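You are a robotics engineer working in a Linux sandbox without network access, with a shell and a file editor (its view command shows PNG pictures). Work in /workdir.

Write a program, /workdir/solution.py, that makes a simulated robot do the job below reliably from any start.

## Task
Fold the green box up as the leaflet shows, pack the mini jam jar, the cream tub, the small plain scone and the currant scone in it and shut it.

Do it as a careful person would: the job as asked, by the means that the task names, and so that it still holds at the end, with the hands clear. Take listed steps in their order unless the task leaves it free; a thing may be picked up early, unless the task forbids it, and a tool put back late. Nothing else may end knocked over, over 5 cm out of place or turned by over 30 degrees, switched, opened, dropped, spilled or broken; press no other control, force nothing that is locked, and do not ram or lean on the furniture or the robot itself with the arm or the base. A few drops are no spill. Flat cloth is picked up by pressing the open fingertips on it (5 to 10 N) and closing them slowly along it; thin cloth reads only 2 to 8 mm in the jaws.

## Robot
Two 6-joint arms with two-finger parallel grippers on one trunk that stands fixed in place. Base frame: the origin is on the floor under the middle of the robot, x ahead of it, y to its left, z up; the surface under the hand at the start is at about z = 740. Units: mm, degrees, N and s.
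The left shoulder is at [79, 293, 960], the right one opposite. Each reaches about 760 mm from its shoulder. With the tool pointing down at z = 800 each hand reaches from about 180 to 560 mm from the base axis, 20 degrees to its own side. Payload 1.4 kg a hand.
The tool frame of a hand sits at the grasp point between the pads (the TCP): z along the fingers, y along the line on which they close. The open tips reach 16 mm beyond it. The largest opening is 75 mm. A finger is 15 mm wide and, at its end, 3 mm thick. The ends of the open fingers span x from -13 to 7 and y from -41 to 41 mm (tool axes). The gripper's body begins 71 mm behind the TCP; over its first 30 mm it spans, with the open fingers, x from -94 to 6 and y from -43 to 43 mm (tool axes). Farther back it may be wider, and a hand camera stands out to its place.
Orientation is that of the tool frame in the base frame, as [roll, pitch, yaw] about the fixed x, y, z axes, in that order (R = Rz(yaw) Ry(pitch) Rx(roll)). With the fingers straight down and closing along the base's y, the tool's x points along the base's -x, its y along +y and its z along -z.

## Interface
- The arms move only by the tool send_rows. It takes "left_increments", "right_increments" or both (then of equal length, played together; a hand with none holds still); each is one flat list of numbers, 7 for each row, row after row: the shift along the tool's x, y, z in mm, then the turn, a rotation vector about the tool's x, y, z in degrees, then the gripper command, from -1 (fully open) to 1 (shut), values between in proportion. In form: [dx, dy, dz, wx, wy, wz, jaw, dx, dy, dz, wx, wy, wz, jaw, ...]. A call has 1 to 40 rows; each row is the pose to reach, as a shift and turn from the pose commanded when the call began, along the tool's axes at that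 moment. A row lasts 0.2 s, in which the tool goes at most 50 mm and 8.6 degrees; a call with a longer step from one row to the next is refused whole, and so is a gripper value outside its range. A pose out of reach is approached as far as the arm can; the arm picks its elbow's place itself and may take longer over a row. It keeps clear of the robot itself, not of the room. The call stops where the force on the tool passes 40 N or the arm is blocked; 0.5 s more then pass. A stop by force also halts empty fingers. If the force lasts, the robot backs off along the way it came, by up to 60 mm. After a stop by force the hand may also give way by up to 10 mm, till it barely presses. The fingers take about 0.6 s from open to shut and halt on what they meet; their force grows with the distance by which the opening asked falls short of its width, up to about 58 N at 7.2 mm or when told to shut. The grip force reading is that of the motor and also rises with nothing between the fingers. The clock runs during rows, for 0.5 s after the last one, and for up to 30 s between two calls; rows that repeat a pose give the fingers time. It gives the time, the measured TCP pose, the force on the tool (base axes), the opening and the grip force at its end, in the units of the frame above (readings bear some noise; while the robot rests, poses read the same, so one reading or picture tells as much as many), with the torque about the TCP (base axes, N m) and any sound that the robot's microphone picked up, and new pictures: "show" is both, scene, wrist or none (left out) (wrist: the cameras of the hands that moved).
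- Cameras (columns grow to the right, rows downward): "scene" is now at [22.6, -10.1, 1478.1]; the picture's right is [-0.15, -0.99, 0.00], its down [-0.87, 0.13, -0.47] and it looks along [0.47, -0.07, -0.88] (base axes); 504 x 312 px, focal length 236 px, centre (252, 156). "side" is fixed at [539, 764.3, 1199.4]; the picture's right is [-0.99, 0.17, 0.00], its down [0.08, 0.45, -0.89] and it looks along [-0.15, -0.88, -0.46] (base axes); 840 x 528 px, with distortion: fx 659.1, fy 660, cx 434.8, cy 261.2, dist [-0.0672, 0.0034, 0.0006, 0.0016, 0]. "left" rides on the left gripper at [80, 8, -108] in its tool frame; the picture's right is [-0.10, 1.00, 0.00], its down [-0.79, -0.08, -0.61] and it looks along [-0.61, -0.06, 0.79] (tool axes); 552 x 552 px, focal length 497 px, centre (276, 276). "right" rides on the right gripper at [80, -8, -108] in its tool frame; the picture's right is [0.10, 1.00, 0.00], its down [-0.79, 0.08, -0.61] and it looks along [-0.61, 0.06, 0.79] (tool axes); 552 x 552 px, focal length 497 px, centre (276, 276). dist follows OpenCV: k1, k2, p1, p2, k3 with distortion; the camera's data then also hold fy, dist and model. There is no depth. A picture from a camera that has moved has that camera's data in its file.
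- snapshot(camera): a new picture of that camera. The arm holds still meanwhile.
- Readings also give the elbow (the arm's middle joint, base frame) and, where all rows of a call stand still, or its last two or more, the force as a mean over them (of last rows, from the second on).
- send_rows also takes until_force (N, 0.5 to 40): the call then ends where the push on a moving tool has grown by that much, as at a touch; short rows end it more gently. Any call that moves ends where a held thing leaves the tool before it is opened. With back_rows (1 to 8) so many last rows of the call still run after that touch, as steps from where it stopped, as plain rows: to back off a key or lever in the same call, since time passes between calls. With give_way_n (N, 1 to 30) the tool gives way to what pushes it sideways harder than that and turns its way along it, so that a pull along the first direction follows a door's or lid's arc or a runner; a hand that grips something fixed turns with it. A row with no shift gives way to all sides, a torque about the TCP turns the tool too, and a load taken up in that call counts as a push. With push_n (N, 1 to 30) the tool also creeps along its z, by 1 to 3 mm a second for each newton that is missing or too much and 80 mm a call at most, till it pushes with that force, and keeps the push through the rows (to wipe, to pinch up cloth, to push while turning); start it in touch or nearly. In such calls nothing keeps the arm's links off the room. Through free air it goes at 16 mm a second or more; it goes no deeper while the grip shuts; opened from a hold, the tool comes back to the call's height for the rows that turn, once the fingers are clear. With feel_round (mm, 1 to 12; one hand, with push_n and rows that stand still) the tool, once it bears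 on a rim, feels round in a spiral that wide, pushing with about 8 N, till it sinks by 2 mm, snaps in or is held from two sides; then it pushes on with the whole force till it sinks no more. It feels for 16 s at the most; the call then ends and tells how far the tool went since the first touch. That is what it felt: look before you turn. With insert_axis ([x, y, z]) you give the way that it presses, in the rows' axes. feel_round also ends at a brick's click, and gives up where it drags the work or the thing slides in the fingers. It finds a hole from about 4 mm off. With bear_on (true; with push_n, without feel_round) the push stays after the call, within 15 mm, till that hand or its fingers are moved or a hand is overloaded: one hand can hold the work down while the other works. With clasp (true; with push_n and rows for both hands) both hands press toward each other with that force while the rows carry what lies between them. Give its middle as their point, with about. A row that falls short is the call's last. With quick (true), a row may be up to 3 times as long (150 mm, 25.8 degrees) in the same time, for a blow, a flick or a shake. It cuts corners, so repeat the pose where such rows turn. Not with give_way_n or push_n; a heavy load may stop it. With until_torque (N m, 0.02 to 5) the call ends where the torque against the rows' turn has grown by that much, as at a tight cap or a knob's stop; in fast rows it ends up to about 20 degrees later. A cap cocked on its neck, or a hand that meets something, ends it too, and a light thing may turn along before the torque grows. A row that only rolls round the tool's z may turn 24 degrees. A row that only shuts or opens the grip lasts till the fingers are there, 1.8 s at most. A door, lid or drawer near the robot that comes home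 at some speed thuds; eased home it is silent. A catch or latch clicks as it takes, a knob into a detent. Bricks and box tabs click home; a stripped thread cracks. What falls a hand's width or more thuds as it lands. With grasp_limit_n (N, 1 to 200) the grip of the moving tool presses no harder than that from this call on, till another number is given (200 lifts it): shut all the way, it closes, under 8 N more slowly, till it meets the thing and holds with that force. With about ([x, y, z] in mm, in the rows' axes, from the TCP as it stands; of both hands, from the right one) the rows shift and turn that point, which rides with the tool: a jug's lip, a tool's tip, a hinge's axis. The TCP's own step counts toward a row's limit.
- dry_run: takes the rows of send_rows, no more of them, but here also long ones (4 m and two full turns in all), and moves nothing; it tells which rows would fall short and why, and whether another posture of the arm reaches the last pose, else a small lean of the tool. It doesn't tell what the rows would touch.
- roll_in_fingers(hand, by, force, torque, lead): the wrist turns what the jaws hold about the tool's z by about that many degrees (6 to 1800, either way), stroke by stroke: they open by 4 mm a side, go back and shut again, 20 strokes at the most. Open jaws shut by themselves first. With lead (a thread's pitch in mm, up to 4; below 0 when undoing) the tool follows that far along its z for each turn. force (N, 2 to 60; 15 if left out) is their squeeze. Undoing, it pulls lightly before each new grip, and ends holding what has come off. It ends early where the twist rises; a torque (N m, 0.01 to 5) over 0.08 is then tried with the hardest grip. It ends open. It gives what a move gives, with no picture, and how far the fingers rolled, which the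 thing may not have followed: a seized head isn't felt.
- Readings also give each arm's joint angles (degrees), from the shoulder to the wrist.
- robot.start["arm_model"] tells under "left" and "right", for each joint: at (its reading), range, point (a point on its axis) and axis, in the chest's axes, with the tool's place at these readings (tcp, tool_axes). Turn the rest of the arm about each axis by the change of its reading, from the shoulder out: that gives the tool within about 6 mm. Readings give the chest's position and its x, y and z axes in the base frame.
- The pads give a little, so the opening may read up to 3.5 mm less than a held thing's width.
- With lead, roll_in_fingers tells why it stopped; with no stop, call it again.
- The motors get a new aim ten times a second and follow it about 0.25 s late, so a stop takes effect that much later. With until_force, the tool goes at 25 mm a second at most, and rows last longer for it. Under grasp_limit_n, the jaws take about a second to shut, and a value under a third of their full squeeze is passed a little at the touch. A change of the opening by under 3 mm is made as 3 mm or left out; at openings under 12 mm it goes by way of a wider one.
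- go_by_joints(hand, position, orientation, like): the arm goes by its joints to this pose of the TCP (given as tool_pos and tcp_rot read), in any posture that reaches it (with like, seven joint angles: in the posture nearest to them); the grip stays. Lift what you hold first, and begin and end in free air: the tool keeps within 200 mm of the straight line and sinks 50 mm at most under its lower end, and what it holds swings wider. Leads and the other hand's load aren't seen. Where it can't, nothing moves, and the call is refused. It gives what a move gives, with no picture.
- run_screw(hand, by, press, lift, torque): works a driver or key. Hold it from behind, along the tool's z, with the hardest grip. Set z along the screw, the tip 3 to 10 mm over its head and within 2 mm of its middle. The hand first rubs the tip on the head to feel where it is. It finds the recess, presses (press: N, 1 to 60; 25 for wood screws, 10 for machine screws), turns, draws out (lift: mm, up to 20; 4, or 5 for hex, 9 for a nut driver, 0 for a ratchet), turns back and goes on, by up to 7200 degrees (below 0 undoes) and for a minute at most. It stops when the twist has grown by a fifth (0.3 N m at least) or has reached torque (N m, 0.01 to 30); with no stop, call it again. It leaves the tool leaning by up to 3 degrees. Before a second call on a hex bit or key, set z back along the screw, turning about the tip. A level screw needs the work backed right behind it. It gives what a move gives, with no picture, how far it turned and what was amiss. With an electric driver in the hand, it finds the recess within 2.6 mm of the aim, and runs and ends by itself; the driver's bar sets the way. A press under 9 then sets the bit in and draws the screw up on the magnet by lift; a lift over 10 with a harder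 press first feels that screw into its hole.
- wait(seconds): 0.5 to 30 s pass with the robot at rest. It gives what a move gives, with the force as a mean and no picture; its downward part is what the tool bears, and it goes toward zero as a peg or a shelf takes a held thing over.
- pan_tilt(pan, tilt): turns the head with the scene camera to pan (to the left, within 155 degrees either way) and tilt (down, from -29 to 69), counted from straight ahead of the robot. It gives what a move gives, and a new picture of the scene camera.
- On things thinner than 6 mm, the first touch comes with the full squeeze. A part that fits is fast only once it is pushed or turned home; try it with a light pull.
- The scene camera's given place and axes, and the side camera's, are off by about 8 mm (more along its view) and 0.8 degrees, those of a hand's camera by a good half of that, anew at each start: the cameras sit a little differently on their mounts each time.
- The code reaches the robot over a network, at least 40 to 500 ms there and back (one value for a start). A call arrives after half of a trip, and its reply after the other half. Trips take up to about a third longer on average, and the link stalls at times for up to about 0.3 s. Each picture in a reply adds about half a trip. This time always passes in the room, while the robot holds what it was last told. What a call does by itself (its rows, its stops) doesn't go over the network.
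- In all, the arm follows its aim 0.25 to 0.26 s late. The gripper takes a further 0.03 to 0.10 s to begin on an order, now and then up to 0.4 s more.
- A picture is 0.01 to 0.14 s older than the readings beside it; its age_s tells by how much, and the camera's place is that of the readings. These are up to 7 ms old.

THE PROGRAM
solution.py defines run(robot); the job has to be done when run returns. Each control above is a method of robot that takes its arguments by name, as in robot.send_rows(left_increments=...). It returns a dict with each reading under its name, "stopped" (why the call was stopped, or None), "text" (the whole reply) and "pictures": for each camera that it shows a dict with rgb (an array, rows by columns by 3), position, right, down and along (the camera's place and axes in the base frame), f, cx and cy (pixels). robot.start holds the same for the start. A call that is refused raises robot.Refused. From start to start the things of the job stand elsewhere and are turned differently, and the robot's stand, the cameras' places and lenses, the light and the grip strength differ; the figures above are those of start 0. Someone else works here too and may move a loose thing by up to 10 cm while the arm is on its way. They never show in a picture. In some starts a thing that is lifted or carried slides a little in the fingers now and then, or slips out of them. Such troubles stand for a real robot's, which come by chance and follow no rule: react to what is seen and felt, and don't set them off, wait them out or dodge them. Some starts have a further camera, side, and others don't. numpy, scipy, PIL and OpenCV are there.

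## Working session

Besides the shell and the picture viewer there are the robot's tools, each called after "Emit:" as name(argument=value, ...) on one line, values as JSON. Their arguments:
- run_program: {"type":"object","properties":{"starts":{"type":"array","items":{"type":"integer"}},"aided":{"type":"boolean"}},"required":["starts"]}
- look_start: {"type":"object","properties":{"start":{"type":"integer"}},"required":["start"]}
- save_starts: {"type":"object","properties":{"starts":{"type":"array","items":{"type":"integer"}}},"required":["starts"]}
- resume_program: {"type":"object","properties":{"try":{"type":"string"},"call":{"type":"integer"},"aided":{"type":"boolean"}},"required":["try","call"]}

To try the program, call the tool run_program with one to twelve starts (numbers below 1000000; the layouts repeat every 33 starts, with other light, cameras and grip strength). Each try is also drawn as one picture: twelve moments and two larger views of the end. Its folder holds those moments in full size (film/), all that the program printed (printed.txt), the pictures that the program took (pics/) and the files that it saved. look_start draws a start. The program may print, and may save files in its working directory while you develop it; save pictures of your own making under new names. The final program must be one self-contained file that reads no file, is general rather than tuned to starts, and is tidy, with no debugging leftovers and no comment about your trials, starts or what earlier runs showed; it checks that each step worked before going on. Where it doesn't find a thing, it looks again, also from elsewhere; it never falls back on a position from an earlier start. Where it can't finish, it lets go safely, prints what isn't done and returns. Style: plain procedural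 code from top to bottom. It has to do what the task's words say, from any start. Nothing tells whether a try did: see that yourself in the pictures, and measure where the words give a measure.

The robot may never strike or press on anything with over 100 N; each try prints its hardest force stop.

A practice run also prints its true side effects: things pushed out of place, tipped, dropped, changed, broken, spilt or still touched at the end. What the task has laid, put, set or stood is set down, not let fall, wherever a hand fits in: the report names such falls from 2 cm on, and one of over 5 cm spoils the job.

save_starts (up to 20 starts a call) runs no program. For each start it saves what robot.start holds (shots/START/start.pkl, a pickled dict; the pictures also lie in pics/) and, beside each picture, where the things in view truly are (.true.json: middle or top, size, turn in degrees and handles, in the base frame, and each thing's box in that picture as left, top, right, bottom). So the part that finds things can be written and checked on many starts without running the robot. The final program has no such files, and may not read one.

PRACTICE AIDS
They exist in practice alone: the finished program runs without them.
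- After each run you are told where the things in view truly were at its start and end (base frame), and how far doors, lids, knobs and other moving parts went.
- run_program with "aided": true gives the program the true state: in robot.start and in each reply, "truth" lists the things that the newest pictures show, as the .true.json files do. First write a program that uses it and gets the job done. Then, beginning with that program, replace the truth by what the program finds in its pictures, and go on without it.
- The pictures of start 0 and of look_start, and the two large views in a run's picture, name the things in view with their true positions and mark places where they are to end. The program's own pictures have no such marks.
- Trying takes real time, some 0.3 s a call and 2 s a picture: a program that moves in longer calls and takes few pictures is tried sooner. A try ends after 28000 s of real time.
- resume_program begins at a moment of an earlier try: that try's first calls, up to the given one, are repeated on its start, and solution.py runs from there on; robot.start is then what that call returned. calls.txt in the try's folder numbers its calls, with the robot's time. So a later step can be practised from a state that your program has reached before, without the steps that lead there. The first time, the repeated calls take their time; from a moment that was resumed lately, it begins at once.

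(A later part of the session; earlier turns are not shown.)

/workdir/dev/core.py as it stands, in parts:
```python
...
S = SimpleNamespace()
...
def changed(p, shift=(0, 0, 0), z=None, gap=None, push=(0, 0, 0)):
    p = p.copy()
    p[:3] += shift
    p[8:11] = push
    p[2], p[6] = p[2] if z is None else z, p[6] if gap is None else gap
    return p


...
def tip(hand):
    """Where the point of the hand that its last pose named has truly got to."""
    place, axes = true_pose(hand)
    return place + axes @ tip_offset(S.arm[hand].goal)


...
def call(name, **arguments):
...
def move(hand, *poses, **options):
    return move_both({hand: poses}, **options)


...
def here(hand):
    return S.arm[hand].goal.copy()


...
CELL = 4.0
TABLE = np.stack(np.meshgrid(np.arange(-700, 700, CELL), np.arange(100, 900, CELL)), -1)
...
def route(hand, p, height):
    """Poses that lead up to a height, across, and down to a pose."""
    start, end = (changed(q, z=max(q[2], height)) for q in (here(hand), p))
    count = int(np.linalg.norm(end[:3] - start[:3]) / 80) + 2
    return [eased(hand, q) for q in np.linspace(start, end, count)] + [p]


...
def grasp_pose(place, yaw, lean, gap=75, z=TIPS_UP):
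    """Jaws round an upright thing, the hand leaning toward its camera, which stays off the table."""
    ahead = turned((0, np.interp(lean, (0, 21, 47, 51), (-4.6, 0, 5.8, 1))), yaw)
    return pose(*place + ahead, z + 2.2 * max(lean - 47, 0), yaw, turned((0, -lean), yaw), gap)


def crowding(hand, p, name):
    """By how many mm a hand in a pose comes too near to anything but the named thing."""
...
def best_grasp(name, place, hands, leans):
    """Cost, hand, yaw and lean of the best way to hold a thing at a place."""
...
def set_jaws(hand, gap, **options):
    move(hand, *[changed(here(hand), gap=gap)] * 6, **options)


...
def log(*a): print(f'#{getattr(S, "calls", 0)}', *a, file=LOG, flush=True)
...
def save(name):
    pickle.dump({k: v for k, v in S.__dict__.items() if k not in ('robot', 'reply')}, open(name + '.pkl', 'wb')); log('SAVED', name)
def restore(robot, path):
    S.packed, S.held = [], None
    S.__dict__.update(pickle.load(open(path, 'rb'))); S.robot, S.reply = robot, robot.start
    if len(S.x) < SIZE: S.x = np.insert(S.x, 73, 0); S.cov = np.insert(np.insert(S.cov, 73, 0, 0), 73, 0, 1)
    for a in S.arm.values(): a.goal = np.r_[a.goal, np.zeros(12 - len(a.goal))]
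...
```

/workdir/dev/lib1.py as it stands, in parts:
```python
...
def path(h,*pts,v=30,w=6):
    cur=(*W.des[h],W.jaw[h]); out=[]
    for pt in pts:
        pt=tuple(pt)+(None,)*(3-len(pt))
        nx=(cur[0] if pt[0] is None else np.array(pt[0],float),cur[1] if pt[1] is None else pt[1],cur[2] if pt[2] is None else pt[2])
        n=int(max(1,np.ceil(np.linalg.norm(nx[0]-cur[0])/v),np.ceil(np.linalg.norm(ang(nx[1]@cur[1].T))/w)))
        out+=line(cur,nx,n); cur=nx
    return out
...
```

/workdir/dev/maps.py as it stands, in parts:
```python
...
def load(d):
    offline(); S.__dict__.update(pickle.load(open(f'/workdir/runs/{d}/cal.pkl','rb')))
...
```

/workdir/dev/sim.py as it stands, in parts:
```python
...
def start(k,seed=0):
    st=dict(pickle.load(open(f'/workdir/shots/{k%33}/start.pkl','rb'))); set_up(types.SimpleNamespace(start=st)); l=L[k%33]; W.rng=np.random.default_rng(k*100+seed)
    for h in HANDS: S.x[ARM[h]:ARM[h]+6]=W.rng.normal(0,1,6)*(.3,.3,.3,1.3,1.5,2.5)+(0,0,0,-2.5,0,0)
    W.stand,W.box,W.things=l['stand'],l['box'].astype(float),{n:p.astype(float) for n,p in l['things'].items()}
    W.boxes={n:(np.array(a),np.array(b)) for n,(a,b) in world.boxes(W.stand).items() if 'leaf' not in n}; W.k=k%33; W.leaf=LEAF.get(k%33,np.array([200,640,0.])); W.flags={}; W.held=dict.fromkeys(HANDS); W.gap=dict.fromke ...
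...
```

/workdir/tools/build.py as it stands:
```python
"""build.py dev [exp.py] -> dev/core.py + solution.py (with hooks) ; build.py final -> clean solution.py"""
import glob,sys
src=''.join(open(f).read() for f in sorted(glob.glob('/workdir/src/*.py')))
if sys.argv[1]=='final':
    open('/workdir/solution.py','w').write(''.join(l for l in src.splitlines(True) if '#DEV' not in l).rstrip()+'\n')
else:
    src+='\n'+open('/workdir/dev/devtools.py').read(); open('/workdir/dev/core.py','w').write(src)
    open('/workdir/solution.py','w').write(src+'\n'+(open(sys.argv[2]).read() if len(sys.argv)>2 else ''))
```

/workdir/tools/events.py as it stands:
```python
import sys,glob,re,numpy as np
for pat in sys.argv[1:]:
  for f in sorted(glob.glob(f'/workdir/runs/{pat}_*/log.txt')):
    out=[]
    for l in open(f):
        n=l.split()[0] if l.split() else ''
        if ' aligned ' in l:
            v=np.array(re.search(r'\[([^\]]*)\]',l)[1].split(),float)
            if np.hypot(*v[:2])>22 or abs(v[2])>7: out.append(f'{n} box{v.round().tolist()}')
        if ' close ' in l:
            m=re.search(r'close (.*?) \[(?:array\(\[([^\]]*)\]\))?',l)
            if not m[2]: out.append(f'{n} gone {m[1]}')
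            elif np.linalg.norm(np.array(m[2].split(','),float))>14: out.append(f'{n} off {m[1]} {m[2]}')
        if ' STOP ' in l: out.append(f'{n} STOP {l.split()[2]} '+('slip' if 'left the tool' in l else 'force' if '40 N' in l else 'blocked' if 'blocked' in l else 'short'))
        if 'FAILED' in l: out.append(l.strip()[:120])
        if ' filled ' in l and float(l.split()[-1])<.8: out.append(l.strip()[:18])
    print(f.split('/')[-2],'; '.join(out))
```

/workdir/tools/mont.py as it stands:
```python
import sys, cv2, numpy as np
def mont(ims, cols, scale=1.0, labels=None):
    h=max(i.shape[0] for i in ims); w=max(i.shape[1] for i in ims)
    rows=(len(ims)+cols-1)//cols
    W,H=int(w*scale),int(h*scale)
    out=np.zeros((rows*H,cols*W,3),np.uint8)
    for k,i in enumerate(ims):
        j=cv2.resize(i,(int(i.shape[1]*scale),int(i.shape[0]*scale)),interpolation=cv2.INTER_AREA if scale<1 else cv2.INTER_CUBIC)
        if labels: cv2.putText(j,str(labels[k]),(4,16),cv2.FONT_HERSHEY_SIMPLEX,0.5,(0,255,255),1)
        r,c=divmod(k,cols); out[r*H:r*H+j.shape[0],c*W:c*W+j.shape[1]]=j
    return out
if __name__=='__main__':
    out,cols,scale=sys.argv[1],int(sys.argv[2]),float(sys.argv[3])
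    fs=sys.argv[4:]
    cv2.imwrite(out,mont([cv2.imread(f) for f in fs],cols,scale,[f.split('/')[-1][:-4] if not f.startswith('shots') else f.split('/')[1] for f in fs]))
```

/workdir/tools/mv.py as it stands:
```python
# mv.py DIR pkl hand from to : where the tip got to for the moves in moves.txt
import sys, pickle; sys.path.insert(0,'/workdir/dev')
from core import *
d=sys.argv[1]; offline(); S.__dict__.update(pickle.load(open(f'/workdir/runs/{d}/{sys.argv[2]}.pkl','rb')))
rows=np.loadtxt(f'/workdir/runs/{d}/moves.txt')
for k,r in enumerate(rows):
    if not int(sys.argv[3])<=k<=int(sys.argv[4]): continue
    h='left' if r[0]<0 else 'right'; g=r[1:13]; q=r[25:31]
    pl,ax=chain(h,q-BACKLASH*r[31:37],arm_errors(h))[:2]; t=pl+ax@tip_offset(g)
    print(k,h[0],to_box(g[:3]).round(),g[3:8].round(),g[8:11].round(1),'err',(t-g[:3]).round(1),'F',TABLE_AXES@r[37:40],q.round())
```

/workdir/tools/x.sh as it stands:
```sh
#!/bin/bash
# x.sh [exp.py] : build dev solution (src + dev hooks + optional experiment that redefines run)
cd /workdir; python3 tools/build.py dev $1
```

```bash
cd /workdir && python3 tools/events.py 107; grep -n -E "grasp|park|closed|put |close |spotted|there|STOP|FAIL|filled" runs/107_start678/log.txt | cut -c1-210
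```

```text
107_start672 
107_start673 #182 STOP fold_front_wall/travel short; #416 filled 0.1428
107_start674 
107_start675 
107_start676 
107_start677 
107_start678 #420 FAILED <run_path>.Failed: the first scone could not be picked up ['run:2242', 'pack:2008', 'pack_next:1977', 'pick:
107_start679 
107_start680 
107_start681 #176 STOP fold_front_wall/sweep force
107_start682 
107_start683 
8:#31 spotted {'jar': array([162., 576.]), 'tub': array([241., 534.]), 'first scone': array([-440.,  420.]), 'second scone': array([-344.,  688.])} []
9:#32 spotted {'jar': array([162., 576.]), 'tub': array([241., 534.]), 'first scone': array([-439.,  420.]), 'second scone': array([-343.,  688.])} []
13:#34 spotted {'jar': array([161., 576.]), 'tub': array([241., 535.]), 'first scone': array([-440.,  420.]), 'second scone': array([-344.,  688.])} []
14:#34 grasp first scone 1.9 left 21 22
15:#36 close first scone [array([ 1.7, -0.2])] [array([-438. ,  420.2])]
16:#38 there first scone 0.64 0.64
17:#40 closed first scone l tip [-304.   155.    10.2] err [ 2.3 -0.2 -1.8] F [ 0.5 -0.4  2.1] gap 42.4 
18:#41 park first scone [-700.  340.] 16.0 22
19:#44 put first scone l tip [-578.   184.6   13.8] err [ 1.3 -1.9  2.8] F [-0.6 -0.6  2.8] gap 42.2 
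20:#48 spotted {'jar': array([161., 576.]), 'tub': array([241., 535.]), 'first scone': array([-689.,  339.]), 'second scone': array([-344.,  689.])} []
21:#48 grasp tub 2.4 right 7 22
22:#50 close tub [array([ 1., -0.])] [array([241.9, 534.5])]
24:#54 there tub 0.87 0.87
25:#56 closed tub r tip [361.4  -9.4  10.7] err [-1.8 -0.3 -1.3] F [ 1.  -1.9  1.5] gap 51.3 
26:#57 park tub [356. 532.] 8.0 22
27:#60 put tub r tip [465.9 -58.8  10.8] err [-0.5 -1.6 -0.2] F [-0.3 -1.6  2.4] gap 51.3 
28:#64 spotted {'jar': array([161., 576.]), 'tub': array([357., 530.]), 'first scone': array([-688.,  338.]), 'second scone': array([-344.,  688.])} []
29:#64 grasp jar 2.7 right 15 22
30:#67 close jar [array([1.5, 0.2])] [array([162.7, 576.7])]
31:#70 there jar 0.95 0.95
32:#72 closed jar r tip [305.8  59.7  11.1] err [-1.1 -1.2 -0.9] F [-0.6  1.   0. ] gap 42.6 
33:#73 park jar [416. 436.] 17.0 22
34:#76 put jar r tip [ 482.8 -170.9   11.7] err [-0.4 -1.6  0.7] F [0.  1.1 5.1] gap 42.6 
35:#80 spotted {'jar': array([414., 435.]), 'tub': array([357., 530.]), 'first scone': array([-688.,  338.]), 'second scone': array([-344.,  688.])} []
39:#87 spotted {'jar': array([414., 435.]), 'tub': array([357., 530.]), 'first scone': array([-688.,  339.]), 'second scone': array([-344.,  689.])} []
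48:#122 spotted {'jar': array([415., 435.]), 'tub': array([358., 530.]), 'first scone': array([-687.,  338.]), 'second scone': array([-343.,  688.])} []
143:#323 spotted {'jar': array([416., 437.]), 'tub': array([359., 532.]), 'first scone': array([-685.,  337.]), 'second scone': array([-343.,  688.])} []
144:#323 grasp second scone 4.6 left 4 44
145:#325 close second scone [array([ 2.2, -1.1])] [array([-341.2,  687.4])]
146:#327 there second scone 0.69 0.69
147:#329 closed second scone l tip [-339.1  298.4   12.4] err [ 0.9 -0.9  0.4] F [ 0.5 -2.8  1.2] gap 40.1 
148:#334 put second scone l tip [-41.1  28.8  18.8] err [ 0.8 -0.3  3.8] F [ 0.8 -0.7  4.5] gap 40.1 
151:#339 filled 1.0
153:#340 spotted {'jar': array([416., 437.]), 'tub': array([359., 532.]), 'first scone': array([-686.,  337.])} []
154:#340 grasp jar 3.4 right -17 44
155:#342 close jar [array([1.9, 4.8])] [array([417.6, 441.4])]
156:#344 there jar 0.83 0.84
157:#346 closed jar r tip [422.3  63.3   8.6] err [-1.7 -0.3 -3.4] F [1.9 0.8 2.6] gap 42.4 
158:#351 put jar r tip [19.5 24.9 12.4] err [ 1.5 -4.2 -2.6] F [ 0.6 -0.3  1.8] gap 42.4 
161:#356 filled 1.0
163:#357 spotted {'tub': array([359., 532.]), 'first scone': array([-685.,  337.])} []
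164:#357 grasp first scone 2.5 left 54 24
165:#360 close first scone [array([-11. ,   1.2])] [array([-696.4,  338.3])]
166:#362 there first scone 0.76 0.76
167:#366 spotted {'first scone': array([-686.,  337.])} []
168:#366 grasp first scone 2.5 left 54 24
169:#369 close first scone [array([-10.8,   1.3])] [array([-696.3,  338.4])]
170:#371 there first scone 0.76 0.76
171:#375 spotted {'first scone': array([-686.,  337.])} []
172:#375 grasp first scone 2.5 left 54 24
173:#378 close first scone [array([-10.9,   1.4])] [array([-696.4,  338.4])]
174:#380 there first scone 0.76 0.76
175:#384 spotted {'first scone': array([-685.,  337.])} []
176:#384 grasp first scone 2.5 left 54 24
177:#387 close first scone [array([-10.9,   1.3])] [array([-696.4,  338.3])]
178:#389 there first scone 0.76 0.76
179:#393 spotted {'first scone': array([-685.,  337.])} []
180:#393 grasp first scone 2.5 left 54 24
181:#396 close first scone [array([-11.2,   0.8])] [array([-696.3,  338. ])]
182:#398 there first scone 0.76 0.76
183:#402 spotted {'first scone': array([-685.,  337.])} []
184:#402 grasp first scone 2.5 left 54 24
185:#405 close first scone [array([-10.9,   1. ])] [array([-696.4,  338.1])]
186:#407 there first scone 0.76 0.76
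187:#411 spotted {'first scone': array([-685.,  337.])} []
188:#411 grasp first scone 2.5 left 54 24
189:#414 close first scone [array([-11.4,   1.1])] [array([-696.6,  338.1])]
190:#416 there first scone 0.76 0.76
191:#420 spotted {'first scone': array([-685.,  337.])} []
192:#420 FAILED <run_path>.Failed: the first scone could not be picked up ['run:2242', 'pack:2008', 'pack_next:1977', 'pick:1239']
```

```bash
cd /workdir && grep -n -E "grasp|park|closed|put |close |there|STOP|FAIL|filled" runs/107_start683/log.txt | cut -c1-210
```

```text
14:#33 grasp tub 2.0 right 23 22
15:#35 close tub [array([1.1, 0.4])] [array([144.8, 432.4])]
16:#37 there tub 0.86 0.86
17:#39 closed tub r tip [ 308.2 -198.3    9.8] err [ 0.7 -2.8 -2.2] F [-0.3  0.1  1.4] gap 50.9 
18:#40 park tub [356. 520.] 14.0 22
19:#43 put tub r tip [ 534.9 -232.7   10.5] err [ 1.4 -3.1 -0.5] F [-0.7  0.8  1.4] gap 50.9 
21:#47 grasp jar 3.0 right 16 32
22:#50 close jar [array([2.3, 2.4])] [array([172.4, 504.4])]
23:#52 there jar 0.91 0.91
24:#54 closed jar r tip [ 371.8 -146.1   10.3] err [ 1.2  0.5 -1.7] F [ 0.5 -0.3  2.5] gap 42.2 
25:#55 park jar [224. 628.] 14.0 32
26:#58 put jar r tip [479.5 -69.3  11.7] err [ 2.1 -1.8  0.7] F [0.1 0.5 1.2] gap 42.2 
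28:#62 grasp first scone 2.8 left 3 22
29:#65 close first scone [array([2.9, 5.9])] [array([-330. ,  624.1])]
30:#68 there first scone 0.66 0.66
31:#70 closed first scone l tip [ -1.7 210.4   7.2] err [-0.8 -3.8 -4.8] F [-0.3 -6.3  0.1] gap 38.4 
32:#71 park first scone [-664.  340.] 24.0 22
33:#74 put first scone l tip [-433.   140.6   10.1] err [-0.4 -1.7 -0.9] F [-1.1  1.5  1.5] gap 36.7 
35:#78 grasp second scone 4.6 left 14 47
36:#80 close second scone [array([4.3, 2.3])] [array([-435.9,  631.4])]
37:#82 there second scone 0.6 0.67
38:#84 closed second scone l tip [-83.6 278.4  11.2] err [ 1.3 -0.5 -0.8] F [ 0.7 -2.8  2.4] gap 41.5 
39:#85 park second scone [-472.  700.] 21.0 47
40:#88 put second scone l tip [-83.3 354.2   8.3] err [-1.3 -3.9 -2.7] F [ 2.3 -9.   2.2] gap 41.5 
152:#333 grasp second scone 4.7 left 15 44
153:#336 close second scone [array([ 0.7, -1. ])] [array([-471.8,  688.8])]
154:#339 there second scone 0.64 0.64
155:#341 closed second scone l tip [-461.4  309.4   11. ] err [ 1.   0.5 -1. ] F [ 0.9 -3.3  2. ] gap 41.0 
156:#346 put second scone l tip [-41.8  29.2  16.1] err [0.2 0.1 1.1] F [-0.5 -0.6  2.8] gap 41.0 
159:#351 filled 1.0
162:#352 grasp first scone 3.7 left 52 44
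163:#355 close first scone [array([-3.5,  0.9])] [array([-664. ,  338.9])]
164:#357 there first scone 0.74 0.75
166:#361 grasp first scone 3.7 left 52 44
167:#364 close first scone [array([-3.5,  1. ])] [array([-664.1,  338.9])]
168:#366 there first scone 0.75 0.76
170:#370 grasp first scone 3.7 left 52 44
171:#373 close first scone [array([-4.1,  1.1])] [array([-664.3,  339. ])]
172:#375 there first scone 0.75 0.76
173:#377 closed first scone l tip [-659.6  -42.7   11.4] err [ 1.6 -2.1 -0.6] F [-0.3 -0.6  2.5] gap 38.4 
174:#382 put first scone l tip [16.5 27.8 14.9] err [-1.5 -1.3 -0.1] F [-1.9 -0.9  1.5] gap 38.4 
177:#387 filled 1.0
180:#388 grasp tub 2.5 right -7 24
181:#390 close tub [array([0.7, 1.9])] [array([356.8, 524.4])]
182:#392 there tub 0.93 0.93
183:#394 closed tub r tip [362.9 132.2  12.6] err [-2.9 -0.1  0.6] F [1.3 1.  2.9] gap 50.6 
184:#399 put tub r tip [ 44.1 -24.2  17.2] err [ 0.1 -2.9  2.2] F [ 1.1 -0.3  3.8] gap 50.6 
187:#404 filled 1.0
190:#405 grasp jar 3.0 right 7 24
191:#407 close jar [array([0.7, 3.1])] [array([226.5, 631.8])]
192:#410 there jar 0.95 0.95
193:#412 closed jar r tip [234.9 238.9   7.7] err [-1.4 -2.2 -4.3] F [ 0.8 -3.   1.1] gap 42.0 
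194:#417 put jar r tip [-14.4 -25.1  11.8] err [ 1.6 -3.7 -3.2] F [ 0.2  0.5 -0.5] gap 42.0 
197:#422 filled 1.0
```

```bash
cd /workdir && sed -n 160,172p runs/107_start678/log.txt | cut -c1-250; grep -n "" runs/107_start678/calls.txt | sed -n 358,368p | cut -c1-200; ls runs/107_start678/pics | sed -n 1,200p | tr '\n' ' ' | cut -c1-2500
```

```text
#356 CMP  [ -5.7 388.6  -0.9] d[-9.7 -7.4  0.1] Fr=88? Ba=90? lOu=90? lTo=90/81 lIn=90? lFrEa=90? lBaEa=90? rOu=89? rTo=90? rIn=90? rFrEa=90? rBaEa=90?
#356 filled 1.0
#356 SAVED packed2
#357 spotted {'tub': array([359., 532.]), 'first scone': array([-685.,  337.])} []
#357 grasp first scone 2.5 left 54 24
#360 close first scone [array([-11. ,   1.2])] [array([-696.4,  338.3])]
#362 there first scone 0.76 0.76
#366 spotted {'first scone': array([-686.,  337.])} []
#366 grasp first scone 2.5 left 54 24
#369 close first scone [array([-10.8,   1.3])] [array([-696.3,  338.4])]
#371 there first scone 0.76 0.76
#375 spotted {'first scone': array([-686.,  337.])} []
#375 grasp first scone 2.5 left 54 24
358:358 771.6 s send_rows
359:359 773.5 s wait
360:360 773.7 s snapshot
361:361 776.1 s send_rows
362:362 776.3 s snapshot
363:363 777.9 s send_rows
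364:364 779.8 s send_rows
365:365 783.6 s send_rows
366:366 783.8 s snapshot
367:367 787.7 s send_rows
368:368 789.5 s wait
000_left.json 000_left.png 000_right.json 000_right.png 000_scene.json 000_scene.png 000_side.json 000_side.png 003_scene.json 003_scene.png 004_scene.json 004_scene.png 006_left.json 006_left.png 009_left.json 009_left.png 011_left.json 011_left.png 014_left.json 014_left.png 017_left.json 017_left.png 019_scene.json 019_scene.png 023_right.json 023_right.png 027_right.json 027_right.png 029_right.json 029_right.png 033_right.json 033_right.png 036_right.json 036_right.png 038_scene.json 038_scene.png 039_scene.json 039_scene.png 040_scene.json 040_scene.png 041_scene.json 041_scene.png 043_left.json 043_left.png 046_left.json 046_left.png 060_scene.json 060_scene.png 062_right.json 062_right.png 065_right.json 065_right.png 067_right.json 067_right.png 080_scene.json 080_scene.png 083_right.json 083_right.png 087_right.json 087_right.png 100_scene.json 100_scene.png 107_scene.json 107_scene.png 108_scene.json 108_scene.png 115_scene.json 115_scene.png 116_scene.json 116_scene.png 118_left.json 118_left.png 120_left.json 120_left.png 123_left.json 123_left.png 125_left.json 125_left.png 127_left.json 127_left.png 130_scene.json 130_scene.png 133_right.json 133_right.png 137_right.json 137_right.png 139_right.json 139_right.png 142_right.json 142_right.png 145_right.json 145_right.png 147_scene.json 147_scene.png 148_scene.json 148_scene.png 153_scene.json 153_scene.png 154_right.json 154_right.png 161_scene.json 161_scene.png 162_right.json 162_right.png 169_scene.json 169_scene.png 170_right.json 170_right.png 181_scene.json 181_scene.png 182_right.json 182_right.png 188_scene.json 188_scene.png 207_scene.json 207_scene.png 208_right.json 208_right.png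 213_scene.json 213_scene.png 214_left.json 214_left.png 219_scene.json 219_scene.png 220_left.json 220_left.png 226_scene.json 226_scene.png 227_left.json 227_left.png 235_scene.json 235_scene.png 236_left.json 236_left.png 244_scene.json 244_scene.png 245_left.json 245_left.png 253_scene.json 253_scene.png 254_left.json 254_left.png 262_scene.json 262_scene.png 263_left.json 263_left.png 266_scene.json 266_scene.png 267_left.json 267_left.png 275_scene.json 275_scene.png 276_left.json 276_left.png 279_scene.json 279_scene.png 280_right.json 280_right.png 285_scene.json 285_scene.png 286_right.json 286_right.png 291_scene.json 291_scene.png 292_right.json 292_right.png 300_scene.json 300_scene.png 301_right.json 301_right.png 309_scene.json 309_scene.png 310_left.json 310_left.png 328_scene.json 328_scene.
```

View /workdir/runs/107_start678/film.png

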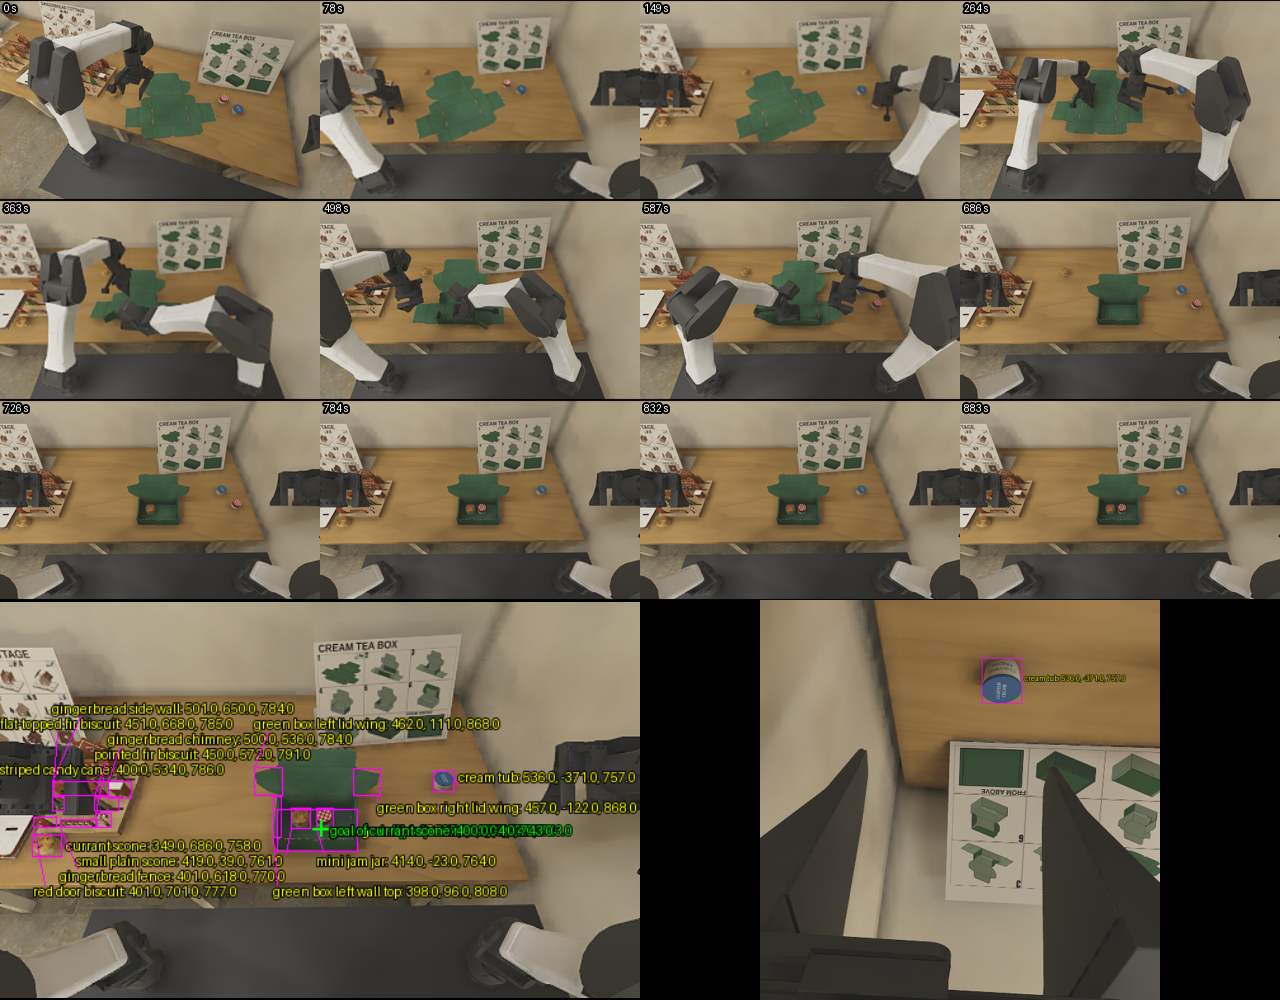

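```bash
cd /workdir && ls runs/107_start678/*.pkl; cat > dev/showmap.py <<'EOF'
import sys,pickle
sys.path.insert(0,'/workdir/dev')
from core import *
import core as C
from PIL import Image
ims=[]
for d in sys.argv[1:]:
    st=pickle.load(open(f'/workdir/runs/{d}/cal.pkl','rb'))
    st=st if isinstance(st,dict) else st.__dict__
    fr,ar=st['floor_room'],st['air_room']
    im=np.dstack([np.clip(255-fr*2.5,0,255)*(fr>0)*0.6+255*(fr==0),np.clip(ar*2,0,255),255*(ar<0)]).astype(np.uint8)
    for p in st['things'].values():
        c=((p-TABLE[0,0])/CELL).astype(int); cv2.circle(im,tuple(map(int,c)),6,(255,255,255),1)
    ims.append(cv2.resize(im[::-1],None,fx=1.8,fy=1.8,interpolation=cv2.INTER_NEAREST))
while len(ims)%2: ims.append(ims[0]*0)
Image.fromarray(np.vstack([np.hstack(ims[i:i+2]) for i in range(0,len(ims),2)])).save('/workdir/view/a.png')
EOF
rm -f view/a.png view/b.png; python3 dev/showmap.py 107_start678 107_start683; ls runs/107_start678/pics | grep left.png | tail -4; ls runs/107_start678/pics | grep scene.png | head -6
```

```text
runs/107_start678/cal.pkl
runs/107_start678/failed.pkl
runs/107_start678/fold_first_ear.pkl
runs/107_start678/fold_front_wall.pkl
runs/107_start678/fold_left.pkl
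runs/107_start678/fold_right.pkl
runs/107_start678/folded.pkl
runs/107_start678/laid_out.pkl
runs/107_start678/lock_sides.pkl
runs/107_start678/one.pkl
runs/107_start678/packed1.pkl
runs/107_start678/packed2.pkl
runs/107_start678/stand_back_wall.pkl
runs/107_start678/start_back_wall.pkl
439_left.png
441_left.png
448_left.png
450_left.png
000_scene.png
003_scene.png
004_scene.png
019_scene.png
038_scene.png
039_scene.png
```

View /workdir/view/a.png

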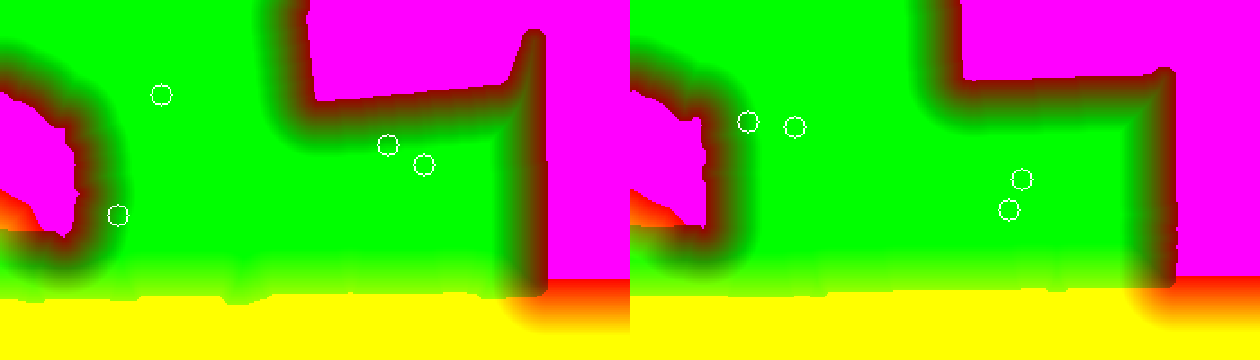

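```bash
cd /workdir && python3 tools/mont.py view/b.png 3 0.9 runs/107_start678/pics/039_scene.png runs/107_start678/pics/448_left.png runs/107_start678/pics/450_left.png
```

```text
(no output)
```

View /workdir/view/b.png

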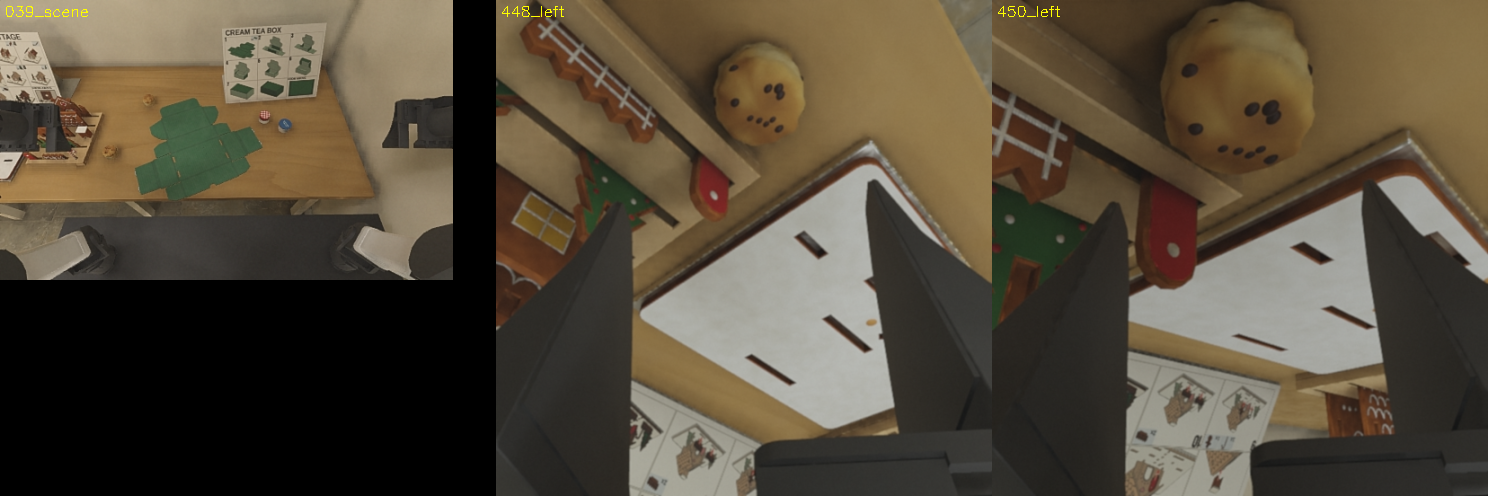

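```bash
cd /workdir && grep -h " park " runs/09[5-9]_*/log.txt runs/10[0-9]_*/log.txt | grep -v "pick\|STOP" | python3 -c "
import sys,re,numpy as np
P=[]
for l in sys.stdin:
    m=re.search(r'park (.*?) \[\s*(-?\d+)\.\s+(-?\d+)\.\s*\] (\S+) (\d+)',l)
    if m: P.append((int(m[2]),int(m[3]),float(m[4])))
P=np.array(P); print(len(P)); print(P[np.argsort(P[:,0])][:14].tolist()); print(P[np.argsort(-P[:,0])][:6].tolist())
"; sed -n 28,41p runs/107_start683/log.txt | cut -c1-220; python3 tools/mv.py 107_start683 laid_out 68 76 | cut -c1-220
```

```text
186
[[-700.0, 340.0, 16.0], [-664.0, 340.0, 24.0], [-664.0, 340.0, 17.0], [-664.0, 340.0, 24.0], [-544.0, 640.0, 32.0], [-532.0, 652.0, 25.0], [-520.0, 652.0, 24.0], [-520.0, 640.0, 27.0], [-496.0, 676.0, 19.0], [-496.0, 700.0, 35.0], [-496.0, 700.0, 39.0], [-472.0, 700.0, 21.0], [-436.0, 556.0, 9.0], [-436.0, 676.0, 31.0]]
[[548.0, 532.0, 13.0], [536.0, 544.0, 11.0], [500.0, 340.0, 8.0], [500.0, 340.0, 18.0], [488.0, 340.0, 8.0], [488.0, 340.0, 11.0]]
#62 grasp first scone 2.8 left 3 22
#65 close first scone [array([2.9, 5.9])] [array([-330. ,  624.1])]
#68 there first scone 0.66 0.66
#70 closed first scone l tip [ -1.7 210.4   7.2] err [-0.8 -3.8 -4.8] F [-0.3 -6.3  0.1] gap 38.4 
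#71 park first scone [-664.  340.] 24.0 22
#74 put first scone l tip [-433.   140.6   10.1] err [-0.4 -1.7 -0.9] F [-1.1  1.5  1.5] gap 36.7 
#78 spotted {'jar': array([226., 624.]), 'tub': array([354., 518.]), 'first scone': array([-663.,  341.]), 'second scone': array([-440.,  629.])} []
#78 grasp second scone 4.6 left 14 47
#80 close second scone [array([4.3, 2.3])] [array([-435.9,  631.4])]
#82 there second scone 0.6 0.67
#84 closed second scone l tip [-83.6 278.4  11.2] err [ 1.3 -0.5 -0.8] F [ 0.7 -2.8  2.4] gap 41.5 
#85 park second scone [-472.  700.] 21.0 47
#88 put second scone l tip [-83.3 354.2   8.3] err [-1.3 -3.9 -2.7] F [ 2.3 -9.   2.2] gap 41.5 
#92 spotted {'jar': array([225., 624.]), 'tub': array([354., 518.]), 'first scone': array([-663.,  342.]), 'second scone': array([-473.,  692.])} []
68 l [-311.  -30.    3.] [  0. -25.   0.   0.   0.] [ 0.  0. -7.] err [-1.4  1.3  1. ] F [-1.1  0.7  9.5] [-16.  41. 107.  37.  66. -21.]
69 r [-10. 104.   3.] [  0.  20. -25.   0.   0.] [ 0.  0. -7.] err [-0.5 -3.3  2. ] F [ 2.9 -2.2  8.7] [33. 53. 84. 13. 88. 35.]
70 l [-260.  -13.    3.] [  0. -25.   0.   0.   0.] [ 0.  0. -7.] err [-2.2  2.4  0.2] F [ 1.9 -0.3  7.6] [ -7.  41. 108.  32.  65. -12.]
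71 r [62. 59.  3.] [  0.  20. -25.   0.   0.] [ 0.  0. -7.] err [-1.   2.3  1.8] F [-0.7  3.1  2.7] [ 27.  40. 110.  -1.  85.  31.]
72 l [-260.  -13.   40.] [  0. -25.   0.   0.   0.] [0. 0. 0.] err [-0.8  0.2  0.3] F [ 0.8  0.  -1.6] [ -8.  36. 107.  39.  65. -11.]
73 r [62. 59. 40.] [  0.  20. -25.   0.   0.] [0. 0. 0.] err [-0.7 -1.3  0.7] F [ 0.   0.  -1.9] [ 27.  35. 109.   6.  85.  31.]
74 l [-396. -118.  280.] [  0.   0. -30.  75.   0.] [0. 0. 0.] err [-0.6  0.6  2.2] F [-1.1  1.7  1.9] [-34. -22. 111.  63.  74. -34.]
75 r [434. -99. 280.] [  0.   0. -30.  75.   0.] [0. 0. 0.] err [0.1 0.4 2. ] F [-1.9 -1.7 -2.3] [-36. -18. 109.  66.  75. -30.]
76 l [-264.  -17.   12.] [  0. -25.   0.   0.   0.] [0. 0. 0.] err [ 1.2 -1.7  0.6] F [-0.2  0.1  1.7] [ -7.  39. 109.  34.  65. -12.]
```

```bash
cd /workdir && cat > exp/e22.py <<'EOF'
def run(robot):
    print(robot.start['left_finger_gap'], robot.start['left_grasp_force'])
EOF
tools/x.sh exp/e22.py; sed -n 66,78p runs/107_start683/calls.txt
```

```text
66 160.2 s send_rows
67 162.5 s wait
68 163.2 s snapshot
69 165.3 s send_rows
70 170.1 s send_rows
71 171.9 s send_rows
72 179.1 s send_rows
73 182.6 s send_rows
74 184.4 s send_rows
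75 186.9 s send_rows
76 189.2 s send_rows
77 192.7 s send_rows
78 193.3 s snapshot
```

Emit:
resume_program(try="107_start683", call=77)

```text
start 683: the program ran to its end; ended at 193 s after 0 calls; force stops 0; side effects: tea plain broken; picture: runs/108_start683/film.png
truly, at the start (base frame, mm): green box middle [444.0, 213.0, 742.0], turned -59.0 degrees; mini jam jar middle [505.0, -182.0, 761.0], turned 75.0 degrees; green box inside top [447.0, 215.0, 743.0], turned -59.0 degrees; cream tub middle [433.0, -154.0, 757.0], turned -9.0 degrees; small plain scone middle [620.0, 322.0, 761.0], turned -52.0 degrees; currant scone middle [627.0, 425.0, 761.0], turned 0.0 degrees; green box left front ear middle [299.0, 275.0, 741.0], turned to 0.0 degrees (shut 90.0, open 0.0); green box left outer wall middle [374.0, 331.0, 742.0], turned to 0.0 degrees (shut 90.0, open 0.0); green box left wall top middle [356.0, 362.0, 742.0], turned to -0.0 degrees (shut 90.0, open 0.0); green box left inner wall middle [337.0, 393.0, 742.0], turned to 0.0 degrees (shut 90.0, open 0.0); green box front wall middle [362.0, 165.0, 741.0], turned to 0.0 degrees (shut 90.0, open 0.0); green box left back ear middle [459.0, 370.0, 742.0], turned to 0.0 degrees (shut 90.0, open 0.0); green box right front ear middle [428.0, 56.0, 742.0], turned to -0.0 degrees (shut 90.0, open 0.0); green box back wall middle [525.0, 261.0, 741.0], turned to -0.0 degrees (shut 90.0, open 0.0); striped candy cane middle [399.0, 534.0, 786.0], turned -90.0 degrees; green box left lid wing middle [546.0, 409.0, 741.0], turned to 0.0 degrees (shut 90.0, open 0.0)
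truly, at the end (base frame, mm): green box middle [444.0, 213.0, 741.0], turned -59.0 degrees; mini jam jar middle [628.0, -238.0, 761.0], turned 67.0 degrees; green box inside top [447.0, 215.0, 743.0], turned -59.0 degrees; cream tub middle [519.0, -368.0, 757.0], turned -37.0 degrees; small plain scone middle [344.0, 656.0, 758.0], turned -4.0 degrees; currant scone middle [627.0, 425.0, 761.0], turned 0.0 degrees; striped candy cane middle [399.0, 534.0, 786.0], turned -90.0 degrees; green box left inner wall middle [337.0, 393.0, 742.0], turned to -0.0 degrees (shut 90.0, open 0.0); green box left wall top middle [356.0, 362.0, 741.0], turned to -0.0 degrees (shut 90.0, open 0.0); green box left outer wall middle [374.0, 331.0, 741.0], turned to 0.0 degrees (shut 90.0, open 0.0); green box left front ear middle [299.0, 275.0, 742.0], turned to 0.0 degrees (shut 90.0, open 0.0); pointed fir biscuit middle [449.0, 572.0, 791.0], turned -90.0 degrees; green box left back ear middle [459.0, 370.0, 742.0], turned to 0.0 degrees (shut 90.0, open 0.0); gingerbread chimney middle [499.0, 537.0, 784.0], turned -90.0 degrees; gingerbread fence middle [399.0, 618.0, 770.0], turned -90.0 degrees; green box front wall middle [362.0, 165.0, 742.0], turned to 0.0 degrees (shut 90.0, open 0.0)
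truly, parts that move: green box left front ear turns from 90 (shut) to 0 (open) degrees: 0 at the start, 0 to 0 on the way, 0 at the end; green box left outer wall turns from 90 (shut) to 0 (open) degrees: 0 at the start, 0 to 0 on the way, 0 at the end; green box left wall top turns from 90 (shut) to 0 (open) degrees: -0 at the start, -0 to -0 on the way, -0 at the end; green box left inner wall turns from 90 (shut) to 0 (open) degrees: 0 at the start, 0 to 0 on the way, -0 at the end; green box front wall turns from 90 (shut) to 0 (open) degrees: 0 at the start, 0 to 0 on the way, 0 at the end; green box left back ear turns from 90 (shut) to 0 (open) degrees: 0 at the start, 0 to 0 on the way, 0 at the end; green box right front ear turns from 90 (shut) to 0 (open) degrees: -0 at the start, -0 to -0 on the way, -0 at the end; green box back wall turns from 90 (shut) to 0 (open) degrees: -0 at the start, -0 to -0 on the way, -0 at the end
72.7 0.1
```

Emit:
resume_program(try="107_start683", call=71)

```text
start 683: the program ran to its end; ended at 172 s after 0 calls; force stops 0; side effects: tea plain is still touched; picture: runs/109_start683/film.png
truly, at the start (base frame, mm): green box middle [444.0, 213.0, 742.0], turned -59.0 degrees; mini jam jar middle [505.0, -182.0, 761.0], turned 75.0 degrees; green box inside top [447.0, 215.0, 743.0], turned -59.0 degrees; cream tub middle [433.0, -154.0, 757.0], turned -9.0 degrees; small plain scone middle [620.0, 322.0, 761.0], turned -52.0 degrees; currant scone middle [627.0, 425.0, 761.0], turned 0.0 degrees; green box left front ear middle [299.0, 275.0, 741.0], turned to 0.0 degrees (shut 90.0, open 0.0); green box left outer wall middle [374.0, 331.0, 742.0], turned to 0.0 degrees (shut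 90.0, open 0.0); green box left wall top middle [356.0, 362.0, 742.0], turned to -0.0 degrees (shut 90.0, open 0.0); green box left inner wall middle [337.0, 393.0, 742.0], turned to 0.0 degrees (shut 90.0, open 0.0); green box front wall middle [362.0, 165.0, 741.0], turned to 0.0 degrees (shut 90.0, open 0.0); green box left back ear middle [459.0, 370.0, 742.0], turned to 0.0 degrees (shut 90.0, open 0.0); green box right front ear middle [428.0, 56.0, 742.0], turned to -0.0 degrees (shut 90.0, open 0.0); green box back wall middle [525.0, 261.0, 741.0], turned to -0.0 degrees (shut 90.0, open 0.0); striped candy cane middle [399.0, 534.0, 786.0], turned -90.0 degrees; green box left lid wing middle [546.0, 409.0, 741.0], turned to 0.0 degrees (shut 90.0, open 0.0)
truly, at the end (base frame, mm): green box middle [444.0, 213.0, 741.0], turned -59.0 degrees; mini jam jar middle [628.0, -238.0, 761.0], turned 67.0 degrees; green box inside top [447.0, 215.0, 743.0], turned -59.0 degrees; cream tub middle [519.0, -368.0, 757.0], turned -37.0 degrees; small plain scone middle [622.0, 323.0, 806.0], turned -52.0 degrees; currant scone middle [627.0, 425.0, 761.0], turned 0.0 degrees; green box lid middle [605.0, 309.0, 741.0], turned to -0.0 degrees (shut 90.0, open 0.0); green box tuck flap middle [682.0, 354.0, 742.0], turned to 0.0 degrees (shut 90.0, open 0.0); green box back wall middle [525.0, 261.0, 741.0], turned to -0.0 degrees (shut 90.0, open 0.0); green box left lid wing middle [546.0, 409.0, 742.0], turned to 0.0 degrees (shut 90.0, open 0.0); green box right lid wing middle [665.0, 208.0, 742.0], turned to 0.0 degrees (shut 90.0, open 0.0); green box left back ear middle [459.0, 370.0, 742.0], turned to 0.0 degrees (shut 90.0, open 0.0); green box right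 back ear middle [589.0, 151.0, 742.0], turned to 0.0 degrees (shut 90.0, open 0.0); gingerbread chimney middle [499.0, 537.0, 784.0], turned -90.0 degrees; green box left outer wall middle [374.0, 331.0, 741.0], turned to 0.0 degrees (shut 90.0, open 0.0); green box right outer wall middle [513.0, 96.0, 742.0], turned to -0.0 degrees (shut 90.0, open 0.0)
truly, parts that move: green box left front ear turns from 90 (shut) to 0 (open) degrees: 0 at the start, 0 to 0 on the way, 0 at the end; green box left outer wall turns from 90 (shut) to 0 (open) degrees: 0 at the start, 0 to 0 on the way, 0 at the end; green box left wall top turns from 90 (shut) to 0 (open) degrees: -0 at the start, -0 to -0 on the way, -0 at the end; green box left inner wall turns from 90 (shut) to 0 (open) degrees: 0 at the start, 0 to 0 on the way, 0 at the end; green box front wall turns from 90 (shut) to 0 (open) degrees: 0 at the start, 0 to 0 on the way, 0 at the end; green box left back ear turns from 90 (shut) to 0 (open) degrees: 0 at the start, 0 to 0 on the way, 0 at the end; green box right front ear turns from 90 (shut) to 0 (open) degrees: -0 at the start, -0 to -0 on the way, -0 at the end; green box back wall turns from 90 (shut) to 0 (open) degrees: -0 at the start, -0 to -0 on the way, -0 at the end
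38.4 6.0
```

```bash
cd /workdir && grep -n "def restore" -A16 dev/*.py | head -30; cat > exp/e22.py <<'EOF'
def show(tag):
    log(tag, 'gap', S.reply['left_finger_gap'], S.reply['left_grasp_force'], 'err', (tip('left') - here('left')[:3]).round(1), S.reply['left_force'])
def run(robot):
    restore(robot, '/workdir/runs/107_start683/cal.pkl')
    name, hand = 'first scone', 'left'
    S.arm[hand].goal[6] = g = 35.9
    show('start')
    place = np.array([-664., 340])
    _, _, yaw, _ = best_grasp(name, place, [hand], [22])
    p = grasp_pose(place, yaw, 22)
    for height in (66, 100, 160):
        poses = route(hand, changed(p, z=height), height)
        if all(crowding(hand, changed(q, gap=50), name) < 8 for q in poses[1:-2]):
            break
    for q in poses + [changed(p, 12 * Z), changed(p, -Z)]:
        move(hand, changed(q, gap=g), step=22, spin=5); show(q[:4].round())
        call('snapshot', camera='left')
    set_jaws(hand, 59, grasp_limit_n=200)
    move(hand, changed(here(hand), z=60), step=20)
EOF
tools/x.sh exp/e22.py
```

```text
dev/core.py:2285:def restore(robot, path):
dev/core.py-2286-    S.packed, S.held = [], None
dev/core.py-2287-    S.__dict__.update(pickle.load(open(path, 'rb'))); S.robot, S.reply = robot, robot.start
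dev/core.py-2288-    if len(S.x) < SIZE: S.x = np.insert(S.x, 73, 0); S.cov = np.insert(np.insert(S.cov, 73, 0, 0), 73, 0, 1)
dev/core.py-2289-    for a in S.arm.values(): a.goal = np.r_[a.goal, np.zeros(12 - len(a.goal))]
dev/core.py-2290-def fold_state(**angles):
dev/core.py-2291-    x = S.x.copy()
dev/core.py-2292-    for k, v in angles.items():
dev/core.py-2293-        for n in CREASE:
dev/core.py-2294-            if n == k.replace('_', ' ') or n.endswith(' ' + k.replace('_', ' ')) and k not in ('front', 'back'): x[CREASE[n]] = v
dev/core.py-2295-    return x
dev/core.py-2296-_G = np.array([(a, b, 0) for a in np.arange(-240, 241, 5.) for b in np.arange(-127, 310, 5.)]); _K = panel_at(_G); _G, _K = np.r_[_G[_K >= 0], EDGE_POINT], np.r_[_K[_K >= 0], EDGE_PANEL]
dev/core.py-2297-def panel_cloud(x):
dev/core.py-2298-    R, t = panel_frames(x); return np.einsum('nij,nj->ni', R[_K], _G) + t[_K]
dev/core.py-2299-def spheres_at(h, p):
dev/core.py-2300-    j, m = joints_for(h, p); return body_spheres(h, j, p[6]), m
dev/core.py-2301-def clear_panels(sp, x, skip=(), ignore=0, at=None):
--
dev/devtools.py:32:def restore(robot, path):
dev/devtools.py-33-    S.packed, S.held = [], None
dev/devtools.py-34-    S.__dict__.update(pickle.load(open(path, 'rb'))); S.robot, S.reply = robot, robot.start
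dev/devtools.py-35-    if len(S.x) < SIZE: S.x = np.insert(S.x, 73, 0); S.cov = np.insert(np.insert(S.cov, 73, 0, 0), 73, 0, 1)
dev/devtools.py-36-    for a in S.arm.values(): a.goal = np.r_[a.goal, np.zeros(12 - len(a.goal))]
dev/devtools.py-37-def fold_state(**angles):
dev/devtools.py-38-    x = S.x.copy()
dev/devtools.py-39-    for k, v in angles.items():
dev/devtools.py-40-        for n in CREASE:
dev/devtools.py-41-            if n == k.replace('_', ' ') or n.endswith(' ' + k.replace('_', ' ')) and k not in ('front', 'back'): x[CREASE[n]] = v
dev/devtools.py-42-    return x
dev/devtools.py-43-_G = np.array([(a, b, 0) for a in np.arange(-240, 241, 5.) for b in np.arange(-127, 310, 5.)]); _K = panel_at(_G); _G, _K = np.r_[_G[_K >= 0], EDGE_POINT], np.r_[_K[_K >= 0], EDGE_PANEL]
```

Emit:
resume_program(try="107_start683", call=71)

```text
start 683: the program ran to its end; ended at 207 s after 21 calls; force stops 0; side effects: tea plain broken; gb cane was pushed out of place; picture: runs/110_start683/film.png
truly, at the start (base frame, mm): green box middle [444.0, 213.0, 742.0], turned -59.0 degrees; mini jam jar middle [505.0, -182.0, 761.0], turned 75.0 degrees; green box inside top [447.0, 215.0, 743.0], turned -59.0 degrees; cream tub middle [433.0, -154.0, 757.0], turned -9.0 degrees; small plain scone middle [620.0, 322.0, 761.0], turned -52.0 degrees; currant scone middle [627.0, 425.0, 761.0], turned 0.0 degrees; green box left front ear middle [299.0, 275.0, 741.0], turned to 0.0 degrees (shut 90.0, open 0.0); green box left outer wall middle [374.0, 331.0, 742.0], turned to 0.0 degrees (shut 90.0, open 0.0); green box left wall top middle [356.0, 362.0, 742.0], turned to -0.0 degrees (shut 90.0, open 0.0); green box left inner wall middle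 [337.0, 393.0, 742.0], turned to 0.0 degrees (shut 90.0, open 0.0); green box front wall middle [362.0, 165.0, 741.0], turned to 0.0 degrees (shut 90.0, open 0.0); green box left back ear middle [459.0, 370.0, 742.0], turned to 0.0 degrees (shut 90.0, open 0.0); green box right front ear middle [428.0, 56.0, 742.0], turned to -0.0 degrees (shut 90.0, open 0.0); green box back wall middle [525.0, 261.0, 741.0], turned to -0.0 degrees (shut 90.0, open 0.0); striped candy cane middle [399.0, 534.0, 786.0], turned -90.0 degrees; green box left lid wing middle [546.0, 409.0, 741.0], turned to 0.0 degrees (shut 90.0, open 0.0)
truly, at the end (base frame, mm): green box middle [447.0, 220.0, 742.0], turned -59.0 degrees; mini jam jar middle [628.0, -238.0, 761.0], turned 67.0 degrees; green box inside top [451.0, 222.0, 743.0], turned -59.0 degrees; cream tub middle [519.0, -368.0, 757.0], turned -37.0 degrees; small plain scone middle [592.0, 425.0, 761.0], turned -61.0 degrees; currant scone middle [620.0, 464.0, 758.0], turned -10.0 degrees; striped candy cane middle [362.0, 582.0, 786.0], turned 162.0 degrees; pointed fir biscuit middle [427.0, 597.0, 791.0], turned -98.0 degrees; gingerbread fence middle [384.0, 650.0, 770.0], turned -98.0 degrees; gingerbread chimney middle [470.0, 558.0, 784.0], turned -106.0 degrees; green box left inner wall middle [339.0, 399.0, 742.0], turned to 0.0 degrees (shut 90.0, open 0.0); flat-topped fir biscuit middle [440.0, 692.0, 785.0], turned -98.0 degrees; slotted biscuit stand middle [483.0, 638.0, 751.0], turned -99.0 degrees; red door biscuit middle [396.0, 732.0, 777.0], turned -98.0 degrees; gingerbread side wall middle [487.0, 668.0, 784.0], turned -98.0 degrees; green box left wall top middle [358.0, 368.0, 742.0], turned to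 0.0 degrees (shut 90.0, open 0.0)
truly, parts that move: green box left front ear turns from 90 (shut) to 0 (open) degrees: 0 at the start, 0 to 0 on the way, 0 at the end; green box left outer wall turns from 90 (shut) to 0 (open) degrees: 0 at the start, 0 to 0 on the way, 0 at the end; green box left wall top turns from 90 (shut) to 0 (open) degrees: -0 at the start, -0 to -0 on the way, 0 at the end; green box left inner wall turns from 90 (shut) to 0 (open) degrees: 0 at the start, 0 to 0 on the way, 0 at the end; green box front wall turns from 90 (shut) to 0 (open) degrees: 0 at the start, 0 to 0 on the way, 0 at the end; green box left back ear turns from 90 (shut) to 0 (open) degrees: 0 at the start, 0 to 0.1 on the way, 0.1 at the end; green box right front ear turns from 90 (shut) to 0 (open) degrees: -0 at the start, -0 to -0 on the way, -0 at the end; green box back wall turns from 90 (shut) to 0 (open) degrees: -0 at the start, -0 to -0 on the way, -0 at the end
```

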